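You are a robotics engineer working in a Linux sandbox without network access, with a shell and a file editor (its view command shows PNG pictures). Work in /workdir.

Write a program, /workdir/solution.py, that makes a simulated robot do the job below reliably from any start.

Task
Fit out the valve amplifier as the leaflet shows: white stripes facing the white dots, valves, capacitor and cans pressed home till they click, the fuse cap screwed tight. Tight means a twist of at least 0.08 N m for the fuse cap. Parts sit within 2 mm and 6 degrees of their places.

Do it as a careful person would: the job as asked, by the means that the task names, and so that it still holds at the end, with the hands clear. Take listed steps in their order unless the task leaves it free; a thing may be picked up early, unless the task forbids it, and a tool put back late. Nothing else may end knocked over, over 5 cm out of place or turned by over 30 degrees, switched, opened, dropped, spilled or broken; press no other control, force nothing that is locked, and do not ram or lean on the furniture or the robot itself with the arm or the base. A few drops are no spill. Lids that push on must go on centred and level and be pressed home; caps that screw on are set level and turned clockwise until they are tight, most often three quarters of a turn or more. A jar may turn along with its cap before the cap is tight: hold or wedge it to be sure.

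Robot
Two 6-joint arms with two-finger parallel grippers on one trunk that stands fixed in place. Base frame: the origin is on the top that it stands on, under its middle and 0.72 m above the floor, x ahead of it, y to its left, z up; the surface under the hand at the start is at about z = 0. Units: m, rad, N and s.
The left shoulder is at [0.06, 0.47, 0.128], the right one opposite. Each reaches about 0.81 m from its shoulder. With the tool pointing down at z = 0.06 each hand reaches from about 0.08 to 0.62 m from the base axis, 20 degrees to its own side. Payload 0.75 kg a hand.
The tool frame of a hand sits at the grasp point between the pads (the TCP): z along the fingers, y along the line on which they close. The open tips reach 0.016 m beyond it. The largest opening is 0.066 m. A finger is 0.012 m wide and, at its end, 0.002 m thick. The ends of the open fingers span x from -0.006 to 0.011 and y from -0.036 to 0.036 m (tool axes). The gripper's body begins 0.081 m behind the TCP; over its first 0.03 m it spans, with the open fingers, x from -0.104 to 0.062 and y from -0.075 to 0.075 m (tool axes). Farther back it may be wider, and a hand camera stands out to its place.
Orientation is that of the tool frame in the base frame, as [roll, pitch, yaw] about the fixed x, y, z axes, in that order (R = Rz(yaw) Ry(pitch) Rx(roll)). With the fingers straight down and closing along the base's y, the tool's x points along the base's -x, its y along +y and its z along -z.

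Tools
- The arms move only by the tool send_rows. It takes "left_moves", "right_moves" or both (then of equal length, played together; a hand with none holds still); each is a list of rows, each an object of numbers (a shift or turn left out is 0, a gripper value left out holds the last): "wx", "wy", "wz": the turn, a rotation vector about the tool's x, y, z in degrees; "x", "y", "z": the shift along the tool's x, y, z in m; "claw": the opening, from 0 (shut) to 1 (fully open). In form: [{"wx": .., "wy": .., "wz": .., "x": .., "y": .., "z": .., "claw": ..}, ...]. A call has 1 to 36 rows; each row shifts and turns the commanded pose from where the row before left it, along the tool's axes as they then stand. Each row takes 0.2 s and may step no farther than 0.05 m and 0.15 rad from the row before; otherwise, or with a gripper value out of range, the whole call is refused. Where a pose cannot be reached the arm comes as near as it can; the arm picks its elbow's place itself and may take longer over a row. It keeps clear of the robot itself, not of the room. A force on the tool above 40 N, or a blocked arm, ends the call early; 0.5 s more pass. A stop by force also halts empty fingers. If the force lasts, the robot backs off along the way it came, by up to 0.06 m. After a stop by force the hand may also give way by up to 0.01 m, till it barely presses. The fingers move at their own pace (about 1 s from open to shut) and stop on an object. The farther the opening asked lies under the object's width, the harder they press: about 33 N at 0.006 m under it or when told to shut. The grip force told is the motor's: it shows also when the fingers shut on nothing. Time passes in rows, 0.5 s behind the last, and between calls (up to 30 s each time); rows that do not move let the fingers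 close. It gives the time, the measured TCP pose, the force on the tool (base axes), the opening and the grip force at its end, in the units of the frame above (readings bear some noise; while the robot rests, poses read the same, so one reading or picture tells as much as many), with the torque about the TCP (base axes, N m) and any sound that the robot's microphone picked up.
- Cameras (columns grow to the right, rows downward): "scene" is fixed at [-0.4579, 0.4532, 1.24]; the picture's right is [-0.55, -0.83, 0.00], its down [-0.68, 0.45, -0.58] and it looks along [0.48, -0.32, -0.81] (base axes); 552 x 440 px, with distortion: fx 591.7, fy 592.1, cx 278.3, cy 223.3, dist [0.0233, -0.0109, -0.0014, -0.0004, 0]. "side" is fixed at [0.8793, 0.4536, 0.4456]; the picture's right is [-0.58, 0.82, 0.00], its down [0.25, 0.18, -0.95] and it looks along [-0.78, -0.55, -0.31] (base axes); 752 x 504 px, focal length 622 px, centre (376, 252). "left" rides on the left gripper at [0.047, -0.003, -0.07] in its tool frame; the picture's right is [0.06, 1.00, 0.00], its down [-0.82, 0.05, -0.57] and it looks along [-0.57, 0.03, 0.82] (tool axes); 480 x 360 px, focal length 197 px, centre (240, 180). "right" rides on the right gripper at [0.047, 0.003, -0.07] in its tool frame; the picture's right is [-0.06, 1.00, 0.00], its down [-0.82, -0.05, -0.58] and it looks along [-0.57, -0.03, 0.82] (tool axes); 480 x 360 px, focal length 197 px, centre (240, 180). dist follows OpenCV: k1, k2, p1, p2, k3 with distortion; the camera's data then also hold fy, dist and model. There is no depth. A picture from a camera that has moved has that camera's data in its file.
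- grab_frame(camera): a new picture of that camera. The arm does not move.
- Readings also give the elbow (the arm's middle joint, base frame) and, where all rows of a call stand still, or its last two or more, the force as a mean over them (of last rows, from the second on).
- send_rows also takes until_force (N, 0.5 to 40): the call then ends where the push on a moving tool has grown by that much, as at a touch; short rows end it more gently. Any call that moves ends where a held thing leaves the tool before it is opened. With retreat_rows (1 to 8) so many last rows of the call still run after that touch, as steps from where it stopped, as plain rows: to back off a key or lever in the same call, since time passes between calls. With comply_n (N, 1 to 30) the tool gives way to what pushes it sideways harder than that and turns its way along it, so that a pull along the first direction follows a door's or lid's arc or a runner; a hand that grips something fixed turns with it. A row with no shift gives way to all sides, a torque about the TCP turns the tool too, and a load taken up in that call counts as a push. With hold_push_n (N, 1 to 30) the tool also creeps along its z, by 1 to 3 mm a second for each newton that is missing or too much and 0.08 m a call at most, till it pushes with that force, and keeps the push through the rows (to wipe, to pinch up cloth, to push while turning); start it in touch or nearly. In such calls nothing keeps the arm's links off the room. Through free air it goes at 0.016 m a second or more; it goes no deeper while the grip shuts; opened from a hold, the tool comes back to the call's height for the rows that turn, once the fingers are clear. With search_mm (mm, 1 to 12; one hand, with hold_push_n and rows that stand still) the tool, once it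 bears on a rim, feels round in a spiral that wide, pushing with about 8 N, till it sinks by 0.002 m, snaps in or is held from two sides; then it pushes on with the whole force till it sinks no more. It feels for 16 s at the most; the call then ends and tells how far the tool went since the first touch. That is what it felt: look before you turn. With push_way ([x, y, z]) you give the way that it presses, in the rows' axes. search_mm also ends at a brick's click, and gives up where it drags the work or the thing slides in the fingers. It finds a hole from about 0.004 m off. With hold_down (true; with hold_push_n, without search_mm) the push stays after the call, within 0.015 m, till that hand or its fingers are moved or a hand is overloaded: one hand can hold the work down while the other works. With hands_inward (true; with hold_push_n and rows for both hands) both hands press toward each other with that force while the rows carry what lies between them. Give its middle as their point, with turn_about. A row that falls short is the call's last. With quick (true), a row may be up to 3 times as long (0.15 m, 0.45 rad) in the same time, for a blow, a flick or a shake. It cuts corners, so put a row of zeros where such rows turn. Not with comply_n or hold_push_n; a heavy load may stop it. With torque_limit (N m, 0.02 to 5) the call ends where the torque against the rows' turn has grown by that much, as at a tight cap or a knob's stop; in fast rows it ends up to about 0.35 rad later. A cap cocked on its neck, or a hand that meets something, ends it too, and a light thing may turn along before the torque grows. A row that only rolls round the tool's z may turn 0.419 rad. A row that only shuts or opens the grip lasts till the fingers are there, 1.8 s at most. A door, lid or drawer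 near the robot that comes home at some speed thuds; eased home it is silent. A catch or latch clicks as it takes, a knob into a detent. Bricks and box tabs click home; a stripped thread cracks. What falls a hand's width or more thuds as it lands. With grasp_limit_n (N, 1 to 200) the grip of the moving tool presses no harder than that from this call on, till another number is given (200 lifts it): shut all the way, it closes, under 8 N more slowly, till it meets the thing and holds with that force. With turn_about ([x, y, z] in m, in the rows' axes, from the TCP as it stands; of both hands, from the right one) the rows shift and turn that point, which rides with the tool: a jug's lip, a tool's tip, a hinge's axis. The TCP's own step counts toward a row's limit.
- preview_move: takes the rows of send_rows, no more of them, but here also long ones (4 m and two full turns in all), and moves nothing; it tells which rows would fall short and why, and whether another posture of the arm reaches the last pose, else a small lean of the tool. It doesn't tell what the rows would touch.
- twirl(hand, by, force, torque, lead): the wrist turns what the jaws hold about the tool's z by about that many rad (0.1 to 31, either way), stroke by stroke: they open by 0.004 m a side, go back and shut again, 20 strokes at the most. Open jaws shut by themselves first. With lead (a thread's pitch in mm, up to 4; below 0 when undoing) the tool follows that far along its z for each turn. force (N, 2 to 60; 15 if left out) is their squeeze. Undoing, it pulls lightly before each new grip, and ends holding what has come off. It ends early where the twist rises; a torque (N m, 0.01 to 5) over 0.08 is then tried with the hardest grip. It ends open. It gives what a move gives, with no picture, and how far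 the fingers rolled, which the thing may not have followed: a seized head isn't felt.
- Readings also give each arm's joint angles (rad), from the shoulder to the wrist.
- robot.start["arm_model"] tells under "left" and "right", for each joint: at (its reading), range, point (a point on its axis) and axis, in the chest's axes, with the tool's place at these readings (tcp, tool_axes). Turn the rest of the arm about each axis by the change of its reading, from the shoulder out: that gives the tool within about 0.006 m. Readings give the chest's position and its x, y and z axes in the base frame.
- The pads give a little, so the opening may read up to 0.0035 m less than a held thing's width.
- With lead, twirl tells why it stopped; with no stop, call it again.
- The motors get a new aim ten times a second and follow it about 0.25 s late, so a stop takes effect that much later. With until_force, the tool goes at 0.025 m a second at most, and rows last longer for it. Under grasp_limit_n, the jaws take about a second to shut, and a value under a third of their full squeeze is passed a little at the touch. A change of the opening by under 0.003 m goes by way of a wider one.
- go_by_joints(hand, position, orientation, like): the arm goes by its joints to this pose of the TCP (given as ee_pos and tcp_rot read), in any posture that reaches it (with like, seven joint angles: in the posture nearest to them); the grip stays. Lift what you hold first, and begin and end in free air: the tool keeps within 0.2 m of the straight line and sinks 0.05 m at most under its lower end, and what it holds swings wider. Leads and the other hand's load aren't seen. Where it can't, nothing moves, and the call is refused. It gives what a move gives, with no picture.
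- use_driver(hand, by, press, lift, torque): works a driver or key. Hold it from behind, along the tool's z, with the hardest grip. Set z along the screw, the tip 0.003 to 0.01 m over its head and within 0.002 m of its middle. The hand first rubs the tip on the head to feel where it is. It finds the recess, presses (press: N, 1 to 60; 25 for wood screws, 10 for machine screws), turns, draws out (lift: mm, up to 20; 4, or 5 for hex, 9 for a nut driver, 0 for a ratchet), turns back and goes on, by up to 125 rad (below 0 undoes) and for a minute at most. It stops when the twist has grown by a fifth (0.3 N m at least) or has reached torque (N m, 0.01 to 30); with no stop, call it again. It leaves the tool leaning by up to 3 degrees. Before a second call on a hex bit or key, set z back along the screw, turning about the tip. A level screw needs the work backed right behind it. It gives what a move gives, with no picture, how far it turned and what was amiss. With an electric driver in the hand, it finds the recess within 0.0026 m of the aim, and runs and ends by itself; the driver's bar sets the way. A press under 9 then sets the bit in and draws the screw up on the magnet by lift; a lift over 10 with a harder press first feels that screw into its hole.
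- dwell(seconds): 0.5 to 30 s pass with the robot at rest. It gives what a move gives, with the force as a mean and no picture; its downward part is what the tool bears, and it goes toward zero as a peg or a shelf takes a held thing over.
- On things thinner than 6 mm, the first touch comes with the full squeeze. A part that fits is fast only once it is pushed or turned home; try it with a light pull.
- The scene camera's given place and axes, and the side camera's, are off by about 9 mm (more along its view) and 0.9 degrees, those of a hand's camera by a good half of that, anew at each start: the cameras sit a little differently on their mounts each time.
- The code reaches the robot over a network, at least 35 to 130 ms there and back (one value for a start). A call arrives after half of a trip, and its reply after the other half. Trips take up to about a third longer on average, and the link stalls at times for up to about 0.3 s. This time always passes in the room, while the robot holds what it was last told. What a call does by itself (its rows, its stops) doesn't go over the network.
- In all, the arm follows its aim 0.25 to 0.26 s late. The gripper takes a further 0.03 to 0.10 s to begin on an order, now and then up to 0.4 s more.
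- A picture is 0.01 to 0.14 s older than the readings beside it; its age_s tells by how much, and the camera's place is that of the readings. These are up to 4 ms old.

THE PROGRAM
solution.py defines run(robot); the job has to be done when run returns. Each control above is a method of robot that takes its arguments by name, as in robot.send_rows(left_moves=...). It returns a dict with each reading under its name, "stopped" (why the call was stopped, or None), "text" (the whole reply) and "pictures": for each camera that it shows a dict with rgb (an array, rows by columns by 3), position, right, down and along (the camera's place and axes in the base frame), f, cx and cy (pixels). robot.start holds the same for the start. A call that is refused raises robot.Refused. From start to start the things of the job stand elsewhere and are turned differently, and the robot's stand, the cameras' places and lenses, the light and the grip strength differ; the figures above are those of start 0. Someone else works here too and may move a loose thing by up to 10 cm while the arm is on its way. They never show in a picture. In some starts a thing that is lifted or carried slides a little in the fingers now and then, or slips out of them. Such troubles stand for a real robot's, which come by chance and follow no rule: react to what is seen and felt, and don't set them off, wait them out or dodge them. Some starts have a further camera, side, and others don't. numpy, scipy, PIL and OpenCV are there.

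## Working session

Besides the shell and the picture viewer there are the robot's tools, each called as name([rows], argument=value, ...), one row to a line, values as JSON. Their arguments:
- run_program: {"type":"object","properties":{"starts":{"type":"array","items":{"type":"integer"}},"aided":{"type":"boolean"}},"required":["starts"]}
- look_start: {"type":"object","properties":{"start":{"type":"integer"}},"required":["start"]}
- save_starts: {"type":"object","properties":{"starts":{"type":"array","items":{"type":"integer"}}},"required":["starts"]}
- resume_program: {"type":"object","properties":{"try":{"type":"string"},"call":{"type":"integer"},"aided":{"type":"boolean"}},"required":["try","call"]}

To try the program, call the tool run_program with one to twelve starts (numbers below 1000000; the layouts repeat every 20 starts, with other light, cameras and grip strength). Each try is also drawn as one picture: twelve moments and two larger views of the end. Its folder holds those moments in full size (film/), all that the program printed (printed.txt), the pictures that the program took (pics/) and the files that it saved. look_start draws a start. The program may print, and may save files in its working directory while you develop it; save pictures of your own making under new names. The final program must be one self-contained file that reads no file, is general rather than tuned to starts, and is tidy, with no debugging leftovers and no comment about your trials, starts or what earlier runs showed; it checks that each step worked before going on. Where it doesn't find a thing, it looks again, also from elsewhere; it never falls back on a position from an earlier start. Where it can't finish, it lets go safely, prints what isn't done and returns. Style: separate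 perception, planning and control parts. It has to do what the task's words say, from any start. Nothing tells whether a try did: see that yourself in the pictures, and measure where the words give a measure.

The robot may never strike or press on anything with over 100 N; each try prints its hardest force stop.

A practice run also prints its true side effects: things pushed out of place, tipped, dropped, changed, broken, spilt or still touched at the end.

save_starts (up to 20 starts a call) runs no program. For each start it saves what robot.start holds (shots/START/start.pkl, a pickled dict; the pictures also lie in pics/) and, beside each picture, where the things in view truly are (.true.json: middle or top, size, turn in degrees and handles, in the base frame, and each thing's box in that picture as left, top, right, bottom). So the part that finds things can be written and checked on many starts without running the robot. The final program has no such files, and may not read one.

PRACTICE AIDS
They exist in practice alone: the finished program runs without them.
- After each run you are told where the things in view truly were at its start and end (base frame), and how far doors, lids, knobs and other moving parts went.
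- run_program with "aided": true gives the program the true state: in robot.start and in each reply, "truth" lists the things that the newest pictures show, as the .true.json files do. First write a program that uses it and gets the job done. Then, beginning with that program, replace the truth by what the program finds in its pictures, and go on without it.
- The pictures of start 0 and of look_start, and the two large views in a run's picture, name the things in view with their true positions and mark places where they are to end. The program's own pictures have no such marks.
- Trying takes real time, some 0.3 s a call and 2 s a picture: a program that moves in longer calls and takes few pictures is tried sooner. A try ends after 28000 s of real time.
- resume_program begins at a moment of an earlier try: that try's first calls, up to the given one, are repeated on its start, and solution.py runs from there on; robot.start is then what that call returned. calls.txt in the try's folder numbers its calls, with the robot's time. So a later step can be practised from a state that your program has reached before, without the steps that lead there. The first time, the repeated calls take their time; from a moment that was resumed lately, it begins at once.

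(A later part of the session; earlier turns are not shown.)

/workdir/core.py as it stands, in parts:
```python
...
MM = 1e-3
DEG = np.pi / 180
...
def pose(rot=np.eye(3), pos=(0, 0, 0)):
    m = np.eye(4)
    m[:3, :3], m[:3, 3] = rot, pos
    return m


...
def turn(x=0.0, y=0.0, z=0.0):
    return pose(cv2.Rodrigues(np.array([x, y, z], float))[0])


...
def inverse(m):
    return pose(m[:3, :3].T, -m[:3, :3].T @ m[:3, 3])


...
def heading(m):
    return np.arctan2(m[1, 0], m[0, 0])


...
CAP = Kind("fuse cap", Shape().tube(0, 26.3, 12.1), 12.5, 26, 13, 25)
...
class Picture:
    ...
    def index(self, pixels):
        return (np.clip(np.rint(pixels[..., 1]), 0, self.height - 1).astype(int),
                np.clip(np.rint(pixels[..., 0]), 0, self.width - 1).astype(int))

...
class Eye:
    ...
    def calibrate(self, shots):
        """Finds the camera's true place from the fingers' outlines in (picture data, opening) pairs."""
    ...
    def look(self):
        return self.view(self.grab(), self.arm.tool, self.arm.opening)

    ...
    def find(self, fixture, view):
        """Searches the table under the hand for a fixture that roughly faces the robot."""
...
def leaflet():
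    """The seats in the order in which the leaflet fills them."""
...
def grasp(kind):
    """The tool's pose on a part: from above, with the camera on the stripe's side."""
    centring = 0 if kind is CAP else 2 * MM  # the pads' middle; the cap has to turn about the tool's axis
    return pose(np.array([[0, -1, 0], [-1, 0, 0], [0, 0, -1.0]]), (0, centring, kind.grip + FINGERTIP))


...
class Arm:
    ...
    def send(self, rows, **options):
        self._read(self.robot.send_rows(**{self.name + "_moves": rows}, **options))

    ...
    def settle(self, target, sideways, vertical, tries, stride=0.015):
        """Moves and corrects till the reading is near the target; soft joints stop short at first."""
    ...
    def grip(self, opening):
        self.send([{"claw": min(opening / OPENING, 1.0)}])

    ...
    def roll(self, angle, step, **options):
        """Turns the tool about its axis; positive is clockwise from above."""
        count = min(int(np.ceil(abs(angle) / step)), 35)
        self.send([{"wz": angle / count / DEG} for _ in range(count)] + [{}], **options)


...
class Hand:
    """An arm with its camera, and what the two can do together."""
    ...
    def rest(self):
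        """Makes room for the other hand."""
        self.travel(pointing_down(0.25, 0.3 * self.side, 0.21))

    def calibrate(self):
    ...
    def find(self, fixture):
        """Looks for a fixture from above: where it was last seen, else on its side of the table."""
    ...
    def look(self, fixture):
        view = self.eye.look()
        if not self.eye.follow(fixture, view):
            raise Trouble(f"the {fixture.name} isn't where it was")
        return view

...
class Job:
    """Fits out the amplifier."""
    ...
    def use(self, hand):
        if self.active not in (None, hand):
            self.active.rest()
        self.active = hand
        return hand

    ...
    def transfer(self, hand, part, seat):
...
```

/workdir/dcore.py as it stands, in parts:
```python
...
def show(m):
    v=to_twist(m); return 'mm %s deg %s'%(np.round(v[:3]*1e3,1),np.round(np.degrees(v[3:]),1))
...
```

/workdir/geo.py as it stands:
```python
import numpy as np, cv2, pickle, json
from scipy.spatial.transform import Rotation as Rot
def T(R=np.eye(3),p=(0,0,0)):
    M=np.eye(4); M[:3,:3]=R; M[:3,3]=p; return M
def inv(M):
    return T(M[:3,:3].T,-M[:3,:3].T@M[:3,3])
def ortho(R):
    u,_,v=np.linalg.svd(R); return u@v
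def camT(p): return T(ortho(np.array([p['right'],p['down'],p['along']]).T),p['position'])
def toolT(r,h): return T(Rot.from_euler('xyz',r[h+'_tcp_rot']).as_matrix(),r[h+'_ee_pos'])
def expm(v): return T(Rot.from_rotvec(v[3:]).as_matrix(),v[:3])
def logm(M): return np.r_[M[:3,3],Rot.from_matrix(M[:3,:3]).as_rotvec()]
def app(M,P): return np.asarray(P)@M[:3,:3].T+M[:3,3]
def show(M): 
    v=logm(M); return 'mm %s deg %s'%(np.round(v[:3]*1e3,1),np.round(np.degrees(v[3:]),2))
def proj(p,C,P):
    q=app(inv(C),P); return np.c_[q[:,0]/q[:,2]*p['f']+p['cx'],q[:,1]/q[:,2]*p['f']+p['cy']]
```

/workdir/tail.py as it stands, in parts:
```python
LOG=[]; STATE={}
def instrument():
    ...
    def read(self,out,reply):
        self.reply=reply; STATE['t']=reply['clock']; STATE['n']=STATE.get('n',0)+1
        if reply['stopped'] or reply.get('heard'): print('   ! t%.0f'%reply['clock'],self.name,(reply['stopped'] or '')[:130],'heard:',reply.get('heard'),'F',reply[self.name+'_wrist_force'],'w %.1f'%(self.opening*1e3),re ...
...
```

```bash
cd /workdir && cat src/60_arm.py src/70_job.py
```

```text
# ---------------------------------------------------------------------------
# Control: moving one arm by its readings.
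# ---------------------------------------------------------------------------

class Trouble(Exception):
    """A step didn't go as it should."""


class Arm:
    """One arm, its latest readings and the sounds heard while it moved."""

    def __init__(self, robot, name):
        self.robot, self.name = robot, name
        self.workspace = Workspace(robot.start, name)
        self.sounds = []
        self._read(robot.start)

    def _read(self, reply):
        value = lambda key: np.array(reply[f"{self.name}_{key}"], float)
        self.tool = pose(Rotation.from_euler("xyz", value("tcp_rot")).as_matrix(), value("ee_pos"))
        self.opening, self.twist = float(value("gripper_width")), float(value("torque") @ -self.tool[:3, 2])
        self.stopped = reply["stopped"]
        self.sounds += re.findall("[a-z]+", str(reply.get("heard", "")))

    def send(self, rows, **options):
        self._read(self.robot.send_rows(**{self.name + "_moves": rows}, **options))

    @staticmethod
    def _rows(start, end, stride):
        """Rows that lead straight from one pose to another."""
        way = to_twist(inverse(start) @ end)
        count = int(np.ceil(max(norm(way[:3]) / stride, norm(way[3:]) / 0.14) - 1e-3))
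        poses = [from_twist(way * k) for k in np.linspace(0, 1, count + 1)]
        steps = [to_twist(inverse(a) @ b) for a, b in zip(poses, poses[1:])]
        return [dict(zip(("x", "y", "z", "wx", "wy", "wz"), np.r_[s[:3], s[3:] / DEG].tolist())) for s in steps]

    def move(self, *targets, stride=0.03, opening=None):
        """Goes from the pose read through the targets, resting a moment at each."""
        path = [self.tool, *targets]
        rows = [row for a, b in zip(path, path[1:]) for row in self._rows(a, b, stride) + [{}]]
        if opening is not None:
            rows[0]["claw"] = min(opening / OPENING, 1.0)
        for k in range(0, len(rows), 36):
            self.send(rows[k:k + 36])
            if self.stopped:
                raise Trouble(self.stopped)

    def settle(self, target, sideways, vertical, tries, stride=0.015):
        """Moves and corrects till the reading is near the target; soft joints stop short at first."""
        for _ in range(tries):
            error = to_twist(inverse(self.tool) @ target)
            level = abs(error[2]) < vertical
            if level and norm(error[:2]) < sideways and norm(error[3:]) < 1.2 * DEG:
                return
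            self.move(target @ shift(z=-error[2] * level), stride=stride)

    def rise(self, target):
        """Goes up after a descent, first taking up the joints' slack, which would swing the tool inward."""
        slack = shift(*self.workspace.outward(self.tool) * 2.5 * MM + (0, 0, 6 * MM))
        self.move(slack @ self.tool, slack @ target, stride=0.012)

    def grip(self, opening):
        self.send([{"claw": min(opening / OPENING, 1.0)}])

    def press(self, force):
        self.send([{}] * 8, hold_push_n=force)

    def seek(self, force):
        """Pushes down, feeling round for the hole if the load lands on its rim."""
        self.send([{}] * 8, hold_push_n=force, search_mm=4)

    def roll(self, angle, step, **options):
        """Turns the tool about its axis; positive is clockwise from above."""
        count = min(int(np.ceil(abs(angle) / step)), 35)
        self.send([{"wz": angle / count / DEG} for _ in range(count)] + [{}], **options)


# ---------------------------------------------------------------------------
# The job: each hand's skills, and the leaflet's steps with their checks.
# ---------------------------------------------------------------------------

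class Hand:
    """An arm with its camera, and what the two can do together."""

    def __init__(self, robot, name, chassis, board):
        self.arm = Arm(robot, name)
        self.eye = Eye(robot, self.arm)
        self.chassis, self.board = chassis, board
        self.side = 1 if name == "left" else -1

    def travel(self, *stops, opening=None):
        self.arm.move(*route(self.eye, [self.arm.tool, *stops]), opening=opening)

    def rest(self):
        """Makes room for the other hand."""
        self.travel(pointing_down(0.25, 0.3 * self.side, 0.21))

    def calibrate(self):
        shots = []
        for k, where in enumerate(survey_poses(0.28, 0.28 * self.side)):
            self.travel(where, opening=(66, 30, 48)[k % 3] * MM)
            self.arm.grip((66, 30, 48)[k % 3] * MM)
            shots.append((self.eye.grab(), self.arm.opening))
            if k >= 2 and self.eye.calibrate(shots) > 0.55:
                return
        raise Trouble(f"the {self.arm.name} camera doesn't show the fingers")

    def find(self, fixture):
        """Looks for a fixture from above: where it was last seen, else on its side of the table."""
        if fixture in self.eye.tracks:
            x, y = self.eye.tracks[fixture].pose[:2, 3] + (0.05, 0)
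        else:
            x, y = (0.26, 0) if fixture is self.chassis else (0.29, 0.27 * self.side)
        if fixture is self.chassis:
            y = 0.06 * self.side
        for where in survey_poses(min(x, 0.3), y):
            self.travel(where, opening=OPENING)
            view = self.eye.look()
            if self.eye.find(fixture, view):
                for part in fixture.parts:
                    if part.kind.striped and not part.stripe_contrast:
                        self.eye.check_stripe(part, view)
                return
        raise Trouble(f"the {fixture.name} can't be found")

    def look(self, fixture):
        view = self.eye.look()
        if not self.eye.follow(fixture, view):
            raise Trouble(f"the {fixture.name} isn't where it was")
        return view

    def look_at(self, part):
        view = self.look(part.host)
        if not self.eye.check_standing(part, view):
            raise Trouble(f"the {part.kind.name} isn't where it was")
        if part.kind.striped:
            self.eye.check_stripe(part, view)

    def look_at_load(self, part):
        view = self.look(self.chassis)
        if not self.holds(part) or not self.eye.check_held(part, view):
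            raise Trouble(f"the {part.kind.name} isn't in the fingers as it should be")

    def holds(self, part):
        return abs(self.arm.opening + 1.5 * MM - part.kind.width) < 3 * MM

    def over(self, part, height, yaw=0.0):
        """The tool's pose that height above its grasp on a standing part."""
        return self.eye.where(part) @ shift(z=height) @ turn(z=yaw) @ grasp(part.kind)

    def take_hold(self, part):
        kind, above = part.kind, clearing(part.kind)
        self.travel(self.over(part, above + 8 * MM), opening=kind.width + 18 * MM)
        self.look_at(part)
        for yaw in -70, 70, -140, 140:
            if kind.striped and not part.stripe_contrast:
                self.arm.move(self.over(part, above + 8 * MM, yaw * DEG))
                self.look_at(part)
        if kind.striped and not part.stripe_contrast:
            raise Trouble(f"the stripe of the {kind.name} can't be seen")
        self.arm.settle(self.over(part, above), 3 * MM, 12 * MM, 2, stride=0.03)
        self.arm.move(self.over(part, 2 * MM), stride=0.015)
        self.look_at(part)
        self.arm.settle(self.over(part, 0), 1.1 * MM, 1.8 * MM, 5)
        self.arm.grip(0)
        self.arm.send([{}])
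        if not self.holds(part):
            raise Trouble(f"the fingers missed the {kind.name}")
        place = inverse(self.arm.tool) @ self.eye.where(part)
        part.put(self.eye, shift(y=-apply(place, (0, 0, kind.grip))[1]) @ place)

    def pick(self, part):
        self.take_hold(part)
        self.arm.rise(self.arm.tool @ shift(z=-22 * MM))

    def seating(self, part, seat, height):
        """The tool's pose that holds the part that height above its seat."""
        return self.eye.tracks[self.chassis].pose @ seat.place @ shift(z=height) @ inverse(part.place)

    def height_over(self, part, seat):
        return (inverse(self.eye.tracks[self.chassis].pose @ seat.place) @ self.eye.where(part))[2, 3]

    def carry(self, part, seat):
        """Brings the part over its seat; to the back row it goes from the front."""
        end = self.seating(part, seat, seat.gates[0] + 22 * MM)
        front = shift(*self.eye.tracks[self.chassis].pose[:3, 1] * -70 * MM) @ end
        self.travel(*[front] * int(seat.place[1, 3] > 0), end)
        self.look_at_load(part)

    def insert(self, part, seat):
        """Threads the part through its gates and pushes it home."""
        for _ in range(4):
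            for gate in seat.gates:
                self.arm.settle(self.seating(part, seat, gate + 10 * MM), 2 * MM, 4 * MM, 3)
                self.look_at_load(part)
                self.arm.settle(self.seating(part, seat, gate + 5 * MM), 1.1 * MM, 3 * MM, 5)
            self.arm.sounds.clear()
            if seat.push > 2:
                self.arm.seek(seat.push)
            else:
                self.arm.press(seat.push)
            if "snap" in self.arm.sounds:
                return
            self.look_at_load(part)
            if self.height_over(part, seat) < 3 * MM:
                if not seat.clicks:
                    return
                self.arm.press(seat.push + 6)
                if "snap" in self.arm.sounds:
                    return
            self.arm.rise(self.seating(part, seat, seat.gates[0] + 12 * MM))
        raise Trouble(f"the {seat.label} doesn't go in")

    def release(self, part, seat):
        kind = part.kind
        self.arm.grip(kind.width + 15 * MM)
        place = inverse(self.eye.tracks[self.chassis].pose) @ self.arm.tool @ part.place
        part.put(self.chassis, seat.place @ turn(z=heading(place)))
        self.arm.rise(self.over(part, clearing(kind) + 3 * MM))

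    def screw(self, part, seat):
        """Turns the cap clockwise, stroke by stroke, till it is tight."""
        for stroke in range(14):
            self.arm.roll((75 if stroke == 0 else 150) * DEG, 0.2, torque_limit=0.12, hold_push_n=3)
            print("stroke", stroke, self.arm.twist, self.arm.stopped, self.arm.sounds, self.arm.opening)
            if self.arm.stopped:
                break
            self.arm.grip(part.kind.width + 9 * MM)
            self.arm.roll(-150 * DEG, 0.4)
            self.look(self.chassis)
            self.arm.settle(self.eye.tracks[self.chassis].pose @ seat.place @ turn(z=75 * DEG) @ grasp(part.kind), 1.1 * MM, 2 * MM, 4)
            self.arm.grip(0)


class Job:
    """Fits out the amplifier."""

    def __init__(self, robot):
        self.chassis = Fixture("chassis", chassis_shape())
        self.left = Hand(robot, "left", self.chassis, Fixture("large board", large_board_shape(), LARGE_BOARD_KIT))
        self.right = Hand(robot, "right", self.chassis, Fixture("small board", small_board_shape(), SMALL_BOARD_KIT))
        self.active = None

    def use(self, hand):
        if self.active not in (None, hand):
            self.active.rest()
        self.active = hand
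        return hand

    def survey(self):
        self.left.rest()
        for hand in self.right, self.left:
            self.use(hand).calibrate()
            hand.find(self.chassis)
            hand.find(hand.board)

    def stretch(self, hand, seat):
        above = shift(z=clearing(seat.kind)) @ grasp(seat.kind)
        return hand.arm.workspace.stretch(hand.eye.tracks[self.chassis].pose @ seat.place @ above)

    def transfer(self, hand, part, seat):
        self.use(hand).pick(part)
        hand.carry(part, seat)
        hand.insert(part, seat)
        if part.kind is CAP:
            hand.screw(part, seat)
        hand.release(part, seat)
        hand.look_at(part)

    def fill(self, seat):
        hand, part = next((hand, part) for hand in (self.left, self.right)
                          for part in hand.board.parts if part.kind is seat.kind)
        other = self.right if hand is self.left else self.left
        if self.stretch(hand, seat) > max(0.96, self.stretch(other, seat)):
            spot = min(waiting_places(part.kind), key=lambda s: max(self.stretch(hand, s), self.stretch(other, s)))
            self.transfer(hand, part, spot)
            hand = other
        self.transfer(hand, part, seat)

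    def run(self):
        self.survey()
        for seat in leaflet():
            self.fill(seat)
        self.active.rest()
```

```bash
cd /workdir && cat tail.py dbg.py; ls src; cat src/0*.py
```

```text
LOG=[]; STATE={}
def instrument():
    def wrap_(cls,name,after):
        f=getattr(cls,name)
        def g(self,*a,**k):
            out=f(self,*a,**k); after(self,out,*a,**k); return out
        setattr(cls,name,g)
    def before(cls,name,fn):
        f=getattr(cls,name)
        def g(self,*a,**k):
            fn(self,*a,**k); return f(self,*a,**k)
        setattr(cls,name,g)
    def read(self,out,reply):
        self.reply=reply; STATE['t']=reply['clock']; STATE['n']=STATE.get('n',0)+1
        if reply['stopped'] or reply.get('heard'): print('   ! t%.0f'%reply['clock'],self.name,(reply['stopped'] or '')[:130],'heard:',reply.get('heard'),'F',reply[self.name+'_wrist_force'],'w %.1f'%(self.opening*1e3),reply.get('the %s tool went since the first touch'%self.name,''))
    wrap_(Arm,'_read',read)
    def grabbed(self,out): STATE['d']=out; STATE['k']=len(LOG); LOG.append(dict(h=self.arm.name,d=out,r={k:v for k,v in self.arm.reply.items() if k!='pictures'},mount=self.mount,tag=STATE.get('tag'),kind=None))
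    wrap_(Eye,'grab',grabbed)
    wrap_(Eye,'calibrate',lambda s,o,*a: print('calib %.2f'%o,show(inverse(s.given_mount)@s.mount)))
    def ff(s,f,F,v,g,c):
        print('  [%d] t%.0f %s %.2f/%d %s'%(STATE['k'],STATE['t'],F.name,f.support,f.count,show(inverse(g)@f.pose))); LOG[-1].update(track=f.pose,F=F.name,parts=[(p.kind.name,p.place) for p in F.parts],support=f.support)
    wrap_(Eye,'_fit_fixture',ff)
    def fp(s,f,p,v,g,c):
        print('      %s %s %.2f/%d %s'%(p.kind.name,'held' if p.host is s else 'stands',f.support,f.count,show(inverse(g)@f.pose))); LOG[-1].update(kind=p.kind.name,part=f.pose,held=p.host is s,psupport=f.support)
    wrap_(Eye,'_fit_part',fp)
    fs=globals()['find_stripe']
    def fs2(*a):
        o=fs(*a); print('      stripe %.1f (%.2f)'%(o[0]/DEG,o[1])); return o
    globals()['find_stripe']=fs2
    for n in ('take_hold','carry','insert','screw','release'):
        before(Hand,n,lambda s,p,*a,n=n,**k: (STATE.update(tag=n),print('== t%.0f'%STATE['t'],s.arm.name,n,a[0].label if a and hasattr(a[0],'label') else p.kind.name)))
    def sk(s,o,*a):
        for hand in STATE['hands']:
            if hand.arm is s and hand.eye.parts and hand.chassis in hand.eye.tracks: print('      foot',show(inverse(hand.eye.tracks[hand.chassis].pose)@hand.eye.where(hand.eye.parts[0])))
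    before(Arm,'seek',lambda s,*a: sk(s,None)); wrap_(Arm,'seek',sk); wrap_(Arm,'press',sk)
    wrap_(Job,'__init__',lambda s,o,*a: STATE.update(hands=(s.left,s.right)))
def run(robot):
    instrument()
    try: Job(robot).run(); print('FINISHED')
    except Trouble as e: print('TROUBLE',e)
    finally: pickle.dump((robot.start,LOG),open('log.pkl','wb'))
# ---- development helpers -------------------------------------------------
import pickle, time
def show(m):
    v=to_twist(m); return 'mm %s deg %s'%(np.round(v[:3]*1e3,1),np.round(np.degrees(v[3:]),1))
def overlay(view,things,scale=2,gamma=0.7,hide=()):
    pic=view.picture
    im=((pic.rgb[...,::-1]/255.)**gamma*255).astype(np.uint8); im=cv2.resize(im,None,fx=scale,fy=scale,interpolation=cv2.INTER_CUBIC)
    if things:
        P,_=visible_edges(list(things),list(hide),view.camera[:3,3]); q=apply(inverse(view.camera),P); q=q[q[:,2]>0.005]; u=pic.project(q); u=u[pic.shows(u)]
        for p in u: cv2.circle(im,tuple(np.round((p+.5)*scale-.5).astype(int).tolist()),1 if scale>2 else 0,(0,255,0),-1)
    return im[::-1,::-1].copy()
def truth_pose(truth,name):
    t=[t for t in truth if name in t['name']][0]; return flat(t['centre'][0],t['centre'][1],np.radians(t['yaw']))
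def down(x,y,z,yaw=0,pitch=0):
    return shift(x,y,z)@turn(z=yaw*DEG)@turn(y=pitch*DEG)@turn(y=np.pi)
def kit():
    C,L,S=Fixture('chassis',chassis_shape()),Fixture('large',large_board_shape()),Fixture('small',small_board_shape())
    at=lambda x,y,z,a=0: shift(x*MM,y*MM,z*MM)@turn(z=a*DEG)
    P=[Part(RECTIFIER,L,at(-40,68,10,40)),Part(OUTPUT,L,at(40,68,10,-55)),Part(OUTPUT,L,at(-40,0,10,25)),Part(CAPACITOR,L,at(40,0,9)),Part(FUSE,L,at(40,-68,9)),Part(CAP,L,at(-40,-68,9))]
    P+=[Part(PREAMP,S,at(-34,y,10)) for y in (-66,0,66)]+[Part(CAN,S,at(34,y,9)) for y in (-66,0,66)]
    return C,L,S,P
10_geometry.py
20_shapes.py
25_models.py
30_picture.py
40_scene.py
50_plan.py
60_arm.py
70_job.pycat: 'src/0*.py': No such file or directory
```

```bash
cd /workdir && cat runs/010_start2/printed.txt | cut -c1-260; cat runs/010_start2/calls.txt | cut -c1-200 | tail -50; ls runs/010_start2 runs/010_start2/pics
```

```text
calib 0.91 mm [4.2 1.6 1.9] deg [ 0.3 -0.4 -0.5]
  [3] t16 chassis 0.77/898 mm [-1.1 -0.7  7. ] deg [-2.6  1.7  0.2]
  [3] t16 chassis 0.46/836 mm [-5.4 -2.8  4.6] deg [-3.1  1.9 -5.9]
  [3] t16 chassis 0.25/772 mm [  4.1  -0.3 -19.2] deg [-5.8  3.5  2.6]
  [4] t24 small board 0.77/630 mm [-1.1 -1.9  0. ] deg [-2.3  3.2  0.9]
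  [4] t24 small board 0.62/549 mm [-4.3  0.8  2.1] deg [-1.9  3.3 -2. ]
  [4] t24 small board 0.48/625 mm [-1.5  0.  -2.7] deg [-2.2  3.1  0.8]
calib 0.97 mm [ 1.7  4.7 -7.5] deg [ 0.3  0.1 -0.5]
  [8] t45 chassis 0.85/618 mm [ 5.4 -2.   4.1] deg [-0.1 -1.4 -0.9]
  [8] t45 chassis 0.30/769 mm [ 3.2 -0.  -7.5] deg [-1.1 -2.6 -1. ]
  [8] t45 chassis 0.25/764 mm [-3.2  1.9  5.4] deg [ 0.3 -2.8 -0.7]
  [9] t52 large board 0.77/565 mm [-0.2  1.6  2.1] deg [ 0.1 -0.9 -0.9]
  [9] t52 large board 0.32/512 mm [-0.5  2.2 -3.4] deg [ 0.6 -4.6 -0.7]
  [9] t52 large board 0.25/658 mm [ 0.4 -1.6  0.4] deg [ 0.5 -1.2  2.6]
      stripe -170.4 (-0.00)
      stripe -181.2 (-0.00)
      stripe -182.5 (0.00)
== t52 left take_hold rectifier
  [10] t60 large board 0.77/331 mm [-1.9 -0.4 -0.5] deg [-0.3  0.3 -0. ]
      rectifier stands 0.58/63 mm [0.  0.8 0. ] deg [-0.  0.  0.]
      stripe 42.2 (0.30)
  [11] t65 large board 0.71/238 mm [-0.1 -0.5  0.5] deg [-0.1 -0.6  0.1]
      rectifier stands 0.68/71 mm [-0.2 -0.3 -0. ] deg [ 0.  0. -0.]
      stripe -2.8 (0.46)
== t71 left carry waiting rectifier
  [12] t75 chassis 0.76/503 mm [-2.1 -0.2 -1.2] deg [-0.3  0.7  0. ]
      rectifier held 0.85/78 mm [-0.8 -0.6 -0. ] deg [-1.9  0.8 -0. ]
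== t75 left insert waiting rectifier
  [13] t78 chassis 0.74/487 mm [ 0.2 -0.1 -0.1] deg [-0.1  0.   0. ]
      rectifier held 0.81/78 mm [-0.1  0.1 -0.1] deg [0. 0. 0.]
      foot mm [-63.  -37.3  65.2] deg [ 0.3 -0.3  0. ]
  [14] t83 chassis 0.71/459 mm [-0.6  0.2  0. ] deg [-0.1  0.1  0.1]
      rectifier held 0.80/78 mm [-0.  -0.1  0.5] deg [0. 0. 0.]
  [15] t88 chassis 0.74/498 mm [ 0.2  0.1 -0.3] deg [ 0.1 -0.1 -0. ]
      rectifier held 0.87/78 mm [ 0.   0.1 -0.5] deg [-0.1 -0.  -0. ]
      foot mm [-59.3 -36.2  63.8] deg [ 0.5 -0.8  0.1]
  [16] t95 chassis 0.70/467 mm [-0.2  0.  -0.1] deg [ 0.   0.1 -0. ]
      rectifier held 0.80/78 mm [-0.1 -0.1  0.5] deg [0.1 0.1 0. ]
  [17] t99 chassis 0.74/496 mm [ 0.5 -0.3  0.2] deg [-0.  -0.1 -0. ]
      rectifier held 0.88/78 mm [ 0.1  0.1 -0.5] deg [-0. -0. -0.]
      foot mm [-60.  -36.4  66.1] deg [ 0.4 -0.7 -0.2]
  [18] t108 chassis 0.73/470 mm [-0.1  0.1 -0. ] deg [-0.   0.1 -0. ]
      rectifier held 0.83/78 mm [-0.1 -0.1  0.4] deg [0.  0.1 0. ]
  [19] t112 chassis 0.75/485 mm [ 0.1 -0.2  0. ] deg [-0.1 -0.   0. ]
      rectifier held 0.85/78 mm [ 0.1  0.1 -0.4] deg [-0.1 -0.1 -0. ]
      foot mm [-65.4 -37.7  62.2] deg [-0.1  0.2 -0.1]
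  [20] t116 chassis 0.70/450 mm [-0.4  0.1  0.1] deg [-0.  0.  0.]
      rectifier held 0.80/78 mm [-0.1  0.   0.4] deg [0.1 0.1 0. ]
TROUBLE the waiting rectifier doesn't go in
24 40.9 s grab_frame
25 45.4 s send_rows
26 45.5 s grab_frame
27 52.5 s send_rows
28 52.6 s grab_frame
29 59.6 s send_rows
30 59.6 s grab_frame
31 63.1 s send_rows
32 64.7 s send_rows
33 64.7 s grab_frame
34 67.2 s send_rows
35 68.4 s send_rows
36 69.1 s send_rows
37 70.7 s send_rows
38 74.9 s send_rows
39 75.0 s grab_frame
40 77.2 s send_rows
41 78.1 s send_rows
42 78.2 s grab_frame
43 80.7 s send_rows
44 82.8 s send_rows
45 82.9 s grab_frame
46 85.9 s send_rows
47 86.9 s send_rows
48 87.8 s send_rows
49 87.9 s grab_frame
50 90.1 s send_rows
51 91.1 s send_rows
52 92.1 s send_rows
53 93.1 s send_rows
54 95.3 s send_rows
55 95.3 s grab_frame
56 98.1 s send_rows
57 99.2 s send_rows
58 99.2 s grab_frame
59 101.3 s send_rows
60 102.3 s send_rows
61 103.3 s send_rows
62 104.2 s send_rows
63 105.2 s send_rows
64 107.5 s send_rows
65 107.6 s grab_frame
66 110.0 s send_rows
67 110.9 s send_rows
68 111.9 s send_rows
69 112.0 s grab_frame
70 113.8 s send_rows
71 116.0 s send_rows
72 116.0 s grab_frame
73 118.5 s send_rows
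runs/010_start2:
calls.txt
film
film.png
log.pkl
pics
printed.txt
solution.py

runs/010_start2/pics:
000_left.json
000_left.png
000_right.json
000_right.png
000_scene.json
000_scene.png
000_side.json
000_side.png
005_right.json
005_right.png
008_right.json
008_right.png
012_right.json
012_right.png
014_right.json
014_right.png
017_right.json
017_right.png
022_left.json
022_left.png
026_left.json
026_left.png
029_left.json
029_left.png
032_left.json
032_left.png
035_left.json
035_left.png
038_left.json
038_left.png
042_left.json
042_left.png
049_left.json
049_left.png
053_left.json
053_left.png
057_left.json
057_left.png
061_left.json
061_left.png
069_left.json
069_left.png
073_left.json
073_left.png
081_left.json
081_left.png
086_left.json
086_left.png
090_left.json
090_left.png
```

View /workdir/start0/pics/000_scene.png

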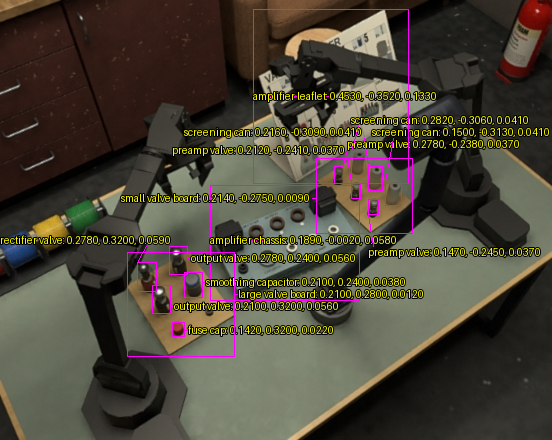

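View /workdir/runs/010_start2/film.png

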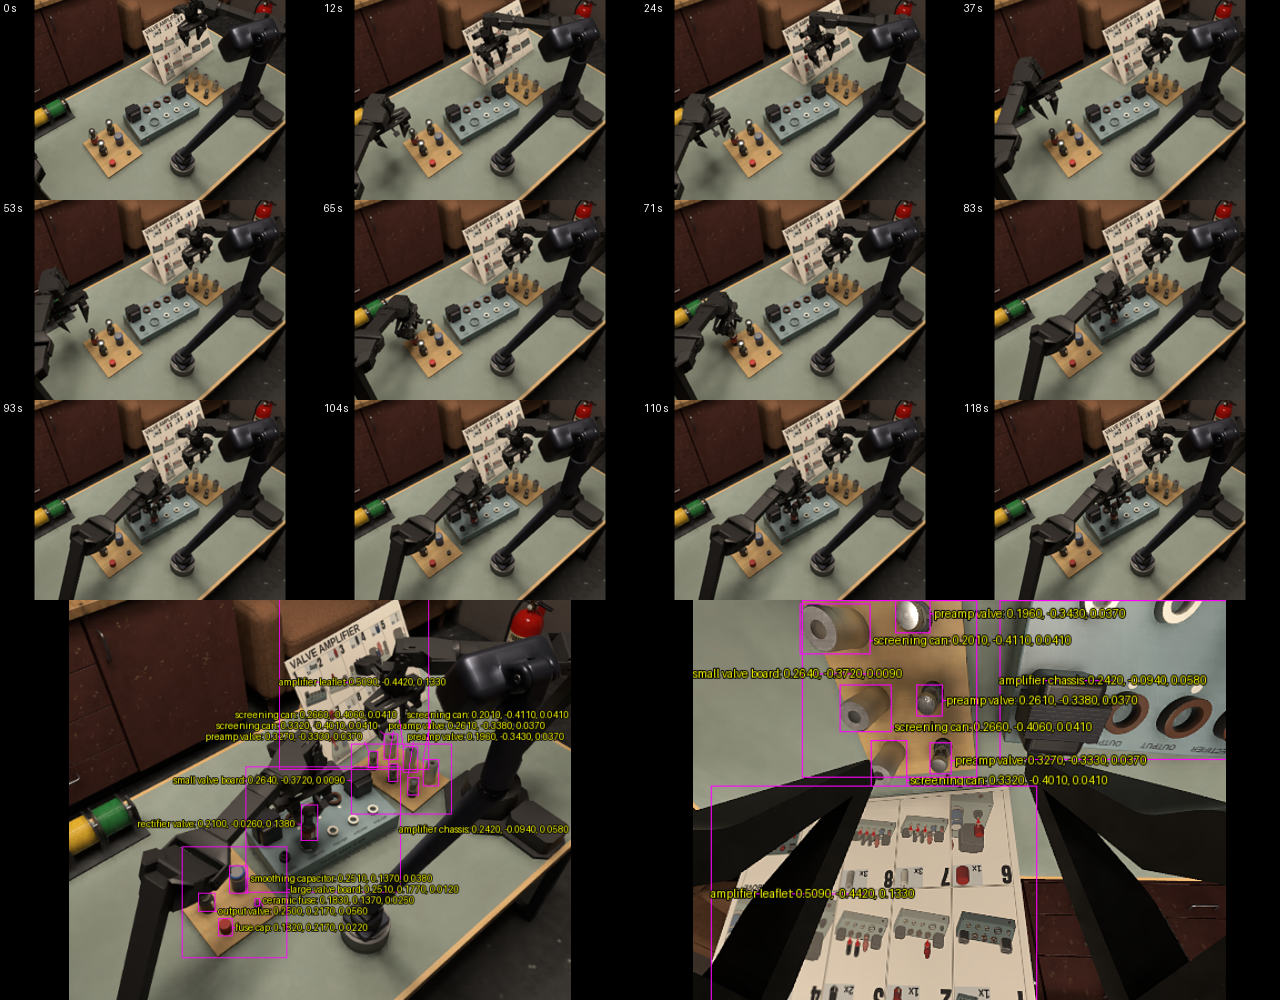

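```bash
cd /workdir && rm -f b2.pkl f2.pkl f3.pkl && python3 - <<'E'
import pickle,numpy as np
s=pickle.load(open('shots/0/start.pkl','rb'))
for h in('left','right'):
    m=s['arm_model'][h]; print(h,m['range'],m['at'],m['tcp'])
print(s.keys())
import json,glob
print(json.load(open(glob.glob('shots/0/pics/*scene.true.json')[0])))
E
cat kin.py; cat exp5.py
```

```text
left [[-3.05433, 3.05433], [-1.81514, 1.22173], [0.0, 0.0], [0.03491, 3.10669], [-3.05433, 3.05433], [-1.8326, 2.19911], [-3.05433, 3.05433]] [0.87982, 0.13631, 0.0, 1.34286, 0.00052, 1.67796, 0.87668] [0.312, 0.1652, 0.1169]
right [[-3.05433, 3.05433], [-1.81514, 1.22173], [0.0, 0.0], [0.03491, 3.10669], [-3.05433, 3.05433], [-1.8326, 2.19911], [-3.05433, 3.05433]] [1.04807, 0.22078, 0.0, 1.07896, 0.00052, 1.85581, 1.04475] [0.2647, -0.1146, 0.1603]
dict_keys(['stopped', 'text', 'clock', 'left_ee_pos', 'left_tcp_rot', 'left_wrist_force', 'left_torque', 'left_gripper_width', 'left_grip_force', 'left_joint angles', 'left_elbow', 'right_ee_pos', 'right_tcp_rot', 'right_wrist_force', 'right_torque', 'right_gripper_width', 'right_grip_force', 'right_joint angles', 'right_elbow', 'chest position', 'chest axes', 'pictures', 'arm_model'])
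{'time_s': 0.0, 'things': [{'name': 'amplifier chassis', 'centre': [0.189, -0.002, 0.058], 'size': [0.32, 0.16, 0.116], 'yaw': -98.0, 'tilt': 0, 'foot_top_z': [0.0, 0.116], 'box': [210, 185, 359, 300]}, {'name': 'ceramic fuse', 'centre': [0.142, 0.24, 0.025], 'size': [0.006, 0.006, 0.032], 'yaw': -90.0, 'tilt': 0, 'foot_top_z': [0.009, 0.041]}, {'name': 'rectifier valve', 'centre': [0.278, 0.32, 0.059], 'size': [0.039, 0.039, 0.098], 'yaw': -50.0, 'tilt': 0, 'foot_top_z': [0.01, 0.108], 'box': [137, 262, 156, 291]}, {'name': 'output valve', 'centre': [0.278, 0.24, 0.056], 'size': [0.033, 0.033, 0.091], 'yaw': -145.0, 'tilt': 0, 'foot_top_z': [0.01, 0.101], 'box': [169, 246, 187, 274]}, {'name': 'output valve', 'centre': [0.21, 0.32, 0.056], 'size': [0.033, 0.033, 0.091], 'yaw': -65.0, 'tilt': 0, 'foot_top_z': [0.01, 0.101], 'box': [152, 285, 170, 313]}, {'name': 'smoothing capacitor', 'centre': [0.21, 0.24, 0.038], 'size': [0.035, 0.035, 0.058], 'yaw': -90.0, 'tilt': 0, 'foot_top_z': [0.009, 0.067], 'box': [184, 272, 202, 297]}, {'name': 'fuse cap', 'centre': [0.142, 0.32, 0.022], 'size': [0.025, 0.025, 0.026], 'yaw': -90.0, 'tilt': 0, 'foot_top_z': [0.009, 0.035], 'box': [172, 322, 184, 336]}, {'name': 'preamp valve', 'centre': [0.147, -0.245, 0.037], 'size': [0.021, 0.021, 0.053], 'yaw': -87.0, 'tilt': 0, 'foot_top_z': [0.01, 0.063], 'box': [368, 199, 378, 214]}, {'name': 'preamp valve', 'centre': [0.212, -0.241, 0.037], 'size': [0.021, 0.021, 0.053], 'yaw': -87.0, 'tilt': 0, 'foot_top_z': [0.01, 0.063], 'box': [351, 183, 360, 198]}, {'name': 'preamp valve', 'centre': [0.278, -0.238, 0.037], 'size': [0.021, 0.021, 0.053], 'yaw': -87.0, 'tilt': 0, 'foot_top_z': [0.01, 0.063], 'box': [334, 166, 343, 183]}, {'name': 'screening can', 'centre': [0.15, -0.313, 0.041], 'size':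 [0.031, 0.031, 0.063], 'yaw': -87.0, 'tilt': 0, 'foot_top_z': [0.009, 0.072], 'box': [385, 181, 401, 205]}, {'name': 'screening can', 'centre': [0.216, -0.309, 0.041], 'size': [0.031, 0.031, 0.063], 'yaw': -87.0, 'tilt': 0, 'foot_top_z': [0.009, 0.072], 'box': [368, 166, 382, 190]}, {'name': 'screening can', 'centre': [0.282, -0.306, 0.041], 'size': [0.031, 0.031, 0.063], 'yaw': -87.0, 'tilt': 0, 'foot_top_z': [0.009, 0.072], 'box': [351, 151, 365, 175]}, {'name': 'large valve board', 'centre': [0.21, 0.28, 0.012], 'size': [0.17, 0.21, 0.023], 'yaw': -90.0, 'tilt': 0, 'foot_top_z': [0.0, 0.023], 'box': [127, 252, 234, 356]}, {'name': 'small valve board', 'centre': [0.214, -0.275, 0.009], 'size': [0.15, 0.21, 0.017], 'yaw': -87.0, 'tilt': 0, 'foot_top_z': [0.0, 0.017], 'box': [316, 158, 412, 233]}, {'name': 'amplifier leaflet', 'centre': [0.453, -0.352, 0.133], 'size': [0.42, 0.193, 0.265], 'yaw': -86.0, 'tilt': 0, 'foot_top_z': [0.0, 0.265], 'box': [253, 9, 408, 183]}]}
from geo import *
J6=[0,1,3,4,5,6]
class Chain:
    def __init__(s,start,h):
        m=start['arm_model'][h]; o=np.array(start['chest position'])
        s.q0=np.array(m['at'])[J6]; s.pt=np.array(m['point'])[J6]+o; s.ax=np.array(m['axis'])[J6]; s.ax/=np.linalg.norm(s.ax,axis=1)[:,None]
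        s.M=T(ortho(np.array(m['tool_axes']).T),np.array(m['tcp'])+o)
    def fk(s,q,jac=False):
        G=np.eye(4); ax=[];pt=[]
        for a,p,d in zip(s.ax,s.pt,q-s.q0):
            ax.append(G[:3,:3]@a); pt.append(app(G,p)); R=cv2.Rodrigues(a*d)[0]; G=G@T(R,p-R@p)
        X=G@s.M
        if not jac: return X
        ax=np.array(ax); return X,np.vstack([np.cross(ax,X[:3,3]-np.array(pt)).T,ax.T])
    def ik(s,X,q):
        q=np.array(q,float)
        for _ in range(20):
            Y,J=s.fk(q,True); e=np.r_[X[:3,3]-Y[:3,3],Rot.from_matrix(X[:3,:3]@Y[:3,:3].T).as_rotvec()]
            d=np.linalg.solve(J.T@J+1e-8*np.eye(6),J.T@e); q+=d*min(1,0.5/(abs(d).max()+1e-12))
            if abs(e).max()<1e-7: break
        return q
def run(robot):
    arm=Arm(robot,'left')
    def tell(tag):
        r=arm.reply; tr=robot.grab_frame(camera='left').get('truth',[])
        print(tag,'t %.0f w %.1f'%(r['clock'],arm.opening*1e3),r['left_ee_pos'],'j6',arm.joints[6],'F',arm.force,'T',r['left_torque'],'g',r['left_grip_force'],'|',' '.join(l for l in r['text'].split('\n') if not l.startswith(('left_','right_','chest','clock'))and 'joints allow' not in l),[(t['centre'],t['yaw'],t['tilt'],t['foot_top_z']) for t in tr if 'fuse cap' in t['name']])
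    tell('start')
    for k in range(8):
        arm._read(robot.twirl(hand='left',by=2.5,force=15,torque=0.12,lead=1.5)); tell('twirl')
```

```bash
cd /workdir && python3 - <<'E'
s=open('tail.py').read()
open('instr.py','w').write(s[:s.index('def run(robot)')])
E
cat > exp6.py <<'E'
def screw(self, part, seat):
    arm=self.arm
    def tell(tag):
        r=arm.reply; tr=arm.robot.grab_frame(camera='left').get('truth',[])
        print(tag,'t %.0f w %.1f'%(r['clock'],arm.opening*1e3),'j7 %.0f'%(r['left_joint angles'][6]/DEG),'F',r['left_wrist_force'],'T',r['left_torque'],'g',r['left_grip_force'],[(t['centre'],t['yaw'],t['tilt'],t['foot_top_z']) for t in tr if 'fuse cap' in t['name']],show(inverse(self.eye.tracks[self.chassis].pose@seat.place)@arm.tool@inverse(grasp(CAP))))
    tell('start')
    limit=0.12
    for stroke in range(14):
        arm.roll((75 if stroke == 0 else 150) * DEG, 0.2, torque_limit=limit, hold_push_n=3); tell('stroke %d limit %.2f'%(stroke,limit))
        if arm.stopped:
            arm.send([{}]*4); tell(' rest')
            limit*=1.5
            if limit>1: break
        arm.grip(part.kind.width + 9 * MM)
        here=heading(inverse(self.eye.tracks[self.chassis].pose@seat.place)@arm.tool@inverse(grasp(CAP)))
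        arm.roll(here-75*DEG, 0.4); tell(' back')
        self.look(self.chassis)
        arm.settle(self.eye.tracks[self.chassis].pose @ seat.place @ turn(z=75 * DEG) @ grasp(part.kind), 1.1 * MM, 2 * MM, 4)
        arm.grip(0); tell(' gripped')
Hand.screw=screw
def run(robot):
    instrument()
    try:
        job=Job(robot); hand=job.use(job.left); hand.calibrate(); hand.find(job.chassis); hand.find(hand.board)
        for seat in leaflet()[4:6]:
            part=next(p for p in hand.board.parts if p.kind is seat.kind); job.transfer(hand,part,seat)
        hand.rest(); print('FINISHED')
    except Trouble as e: print('TROUBLE',e)
    finally: pickle.dump((robot.start,LOG),open('log.pkl','wb'))
E
cat > build.sh <<'E'
#!/bin/bash
cd /workdir; cat src/[0-8]*.py > core.py; cat core.py dbg.py > dcore.py; cat dcore.py "$@" > solution.py
E
./build.sh instr.py exp6.py && python3 -c "import solution"
```

```text
(no output)
```

run_program(starts=[0], aided=true)

```text
start 0: the program ran to its end; ended at 278 s after 202 calls; force stops 0; side effects: none; picture: runs/011_start0/film.png
truly, at the start (base frame, m): amplifier chassis middle [0.189, -0.002, 0.058], turned -98.0 degrees; ceramic fuse middle [0.142, 0.24, 0.025], turned -90.0 degrees; rectifier valve middle [0.278, 0.32, 0.059], turned -50.0 degrees; output valve middle [0.278, 0.24, 0.056], turned -145.0 degrees; output valve middle [0.21, 0.32, 0.056], turned -65.0 degrees; smoothing capacitor middle [0.21, 0.24, 0.038], turned -90.0 degrees; fuse cap middle [0.142, 0.32, 0.022], turned -90.0 degrees; preamp valve middle [0.147, -0.245, 0.037], turned -87.0 degrees; preamp valve middle [0.212, -0.241, 0.037], turned -87.0 degrees; preamp valve middle [0.278, -0.238, 0.037], turned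 -87.0 degrees; screening can middle [0.15, -0.313, 0.041], turned -87.0 degrees; screening can middle [0.216, -0.309, 0.041], turned -87.0 degrees; screening can middle [0.282, -0.306, 0.041], turned -87.0 degrees; large valve board middle [0.21, 0.28, 0.012], turned -90.0 degrees; small valve board middle [0.214, -0.275, 0.009], turned -87.0 degrees; amplifier leaflet middle [0.453, -0.352, 0.133], turned -86.0 degrees
truly, at the end (base frame, m): amplifier chassis middle [0.201, 0.005, 0.058], turned -103.0 degrees; ceramic fuse middle [0.192, 0.136, 0.072], turned -108.0 degrees; rectifier valve middle [0.278, 0.32, 0.059], turned -51.0 degrees; output valve middle [0.277, 0.241, 0.056], turned -146.0 degrees; output valve middle [0.21, 0.321, 0.056], turned -66.0 degrees; smoothing capacitor middle [0.209, 0.241, 0.038], turned -91.0 degrees; fuse cap middle [0.193, 0.136, 0.08], turned -90.0 degrees; preamp valve middle [0.147, -0.245, 0.037], turned -87.0 degrees; preamp valve middle [0.212, -0.241, 0.037], turned -87.0 degrees; preamp valve middle [0.278, -0.238, 0.037], turned -87.0 degrees; screening can middle [0.15, -0.313, 0.041], turned -87.0 degrees; screening can middle [0.216, -0.309, 0.041], turned -87.0 degrees; screening can middle [0.282, -0.306, 0.041], turned -87.0 degrees; large valve board middle [0.209, 0.281, 0.012], turned -91.0 degrees; small valve board middle [0.214, -0.275, 0.009], turned -87.0 degrees; amplifier leaflet middle [0.453, -0.352, 0.133], turned -86.0 degrees
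tool; the commanded pose is now the measured one heard: None F [-0.3, 2.5, -0.6] w 0.1 
stroke 11 limit 0.41 t 240 w 0.1 j7 49 F [-0.3, 2.5, -0.6] T [-0.1, -0.01, 0.04] g 23.1 [([0.169, 0.128, 0.08], -80.0, 0, [0.067, 0.093])] mm [ -4.1 -17.6   0.9] deg [ -2.   1. -17.]
 rest t 242 w 0.1 j7 49 F [-0.3, 2.1, -0.9] T [-0.08, 0.01, -0.01] g 24.1 [([0.169, 0.128, 0.08], -80.0, 0, [0.067, 0.093])] mm [ -4.1 -17.6   1. ] deg [ -2.   1. -17.]
 back t 245 w 35.0 j7 139 F [-2.3, -10.3, -5.3] T [-0.24, 0.0, -0.38] g 3.4 [([0.169, 0.128, 0.08], -80.0, 0, [0.067, 0.093])] mm [  8.4 -25.4   2.4] deg [-2.   0.4 71.4]
  [28] t245 chassis 0.62/235 mm [ 0.1 -0.5  0.1] deg [ 0.  -0.2  0. ]
 gripped t 252 w 23.4 j7 140 F [-2.6, 0.9, 5.4] T [0.22, 0.12, -0.05] g 33.0 [([0.173, 0.131, 0.08], -5.0, 0, [0.067, 0.094])] mm [-1.5  3.6 -2.7] deg [ 0.7 -0.2 75.2]
stroke 12 limit 0.61 t 257 w 23.1 j7 -9 F [-0.8, -3.8, 6.6] T [0.24, 0.06, 0.14] g 32.8 [([0.173, 0.131, 0.08], -97.0, 0, [0.067, 0.093])] mm [ 1.8  5.4 -3.9] deg [  1.2  -0.3 -73.4]
 back t 260 w 34.1 j7 138 F [-2.0, 3.9, 0.0] T [-0.05, -0.07, -0.05] g 0.1 [([0.173, 0.131, 0.08], -97.0, 0, [0.067, 0.093])] mm [-4.   9.6 -8.2] deg [ 0.9 -0.3 74.1]
  [29] t260 chassis 0.58/185 mm [-2.2  1.8 -0.1] deg [ 0.   0.1 -0.9]
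 gripped t 265 w 23.2 j7 138 F [0.5, -1.2, -4.5] T [-0.21, -0.02, 0.0] g 32.9 [([0.173, 0.131, 0.08], -97.0, 0, [0.067, 0.093])] mm [-0.1  0.2 -0.1] deg [-0.  0. 75.]
   ! t270 left stopped in row 12 (left hand): the held thing left the tool; the commanded pose is now the measured one heard: None F [-1.0, 2.1, -0.2] w 0.0 
stroke 13 limit 0.61 t 270 w 0.0 j7 34 F [-1.0, 2.1, -0.2] T [-0.07, -0.01, -0.02] g 25.8 [([0.173, 0.13, 0.08], -89.0, 0, [0.067, 0.093])] mm [ -8.9 -15.8   1.2] deg [ -2.2   1.5 -29.9]
 rest t 271 w 0.0 j7 34 F [-1.7, 3.6, -0.7] T [-0.09, -0.01, -0.01] g 25.5 [([0.173, 0.13, 0.08], -89.0, 0, [0.067, 0.093])] mm [ -8.9 -15.8   1.3] deg [ -2.2   1.5 -29.9]
 back t 274 w 35.0 j7 136 F [-3.9, -17.4, -7.2] T [0.05, 0.22, -0.52] g 3.9 [([0.173, 0.131, 0.08], -89.0, 0, [0.067, 0.093])] mm [  6.5 -28.1   2.4] deg [-1.7  0.8 69.6]
  [30] t274 chassis 0.63/230 mm [-0.1 -0.9  0.5] deg [ 0.1 -0.1 -0.1]
   ! t278 left stopped in row 3 (left hand): the arm was blocked (hand on something outside); the commanded pose is now the measured one heard: None F [0.3, -3.9, 1.5] w 33.9 
TROUBLE stopped in row 3 (left hand): the arm was blocked (hand on something outside); the commanded pose is now the measured one
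```

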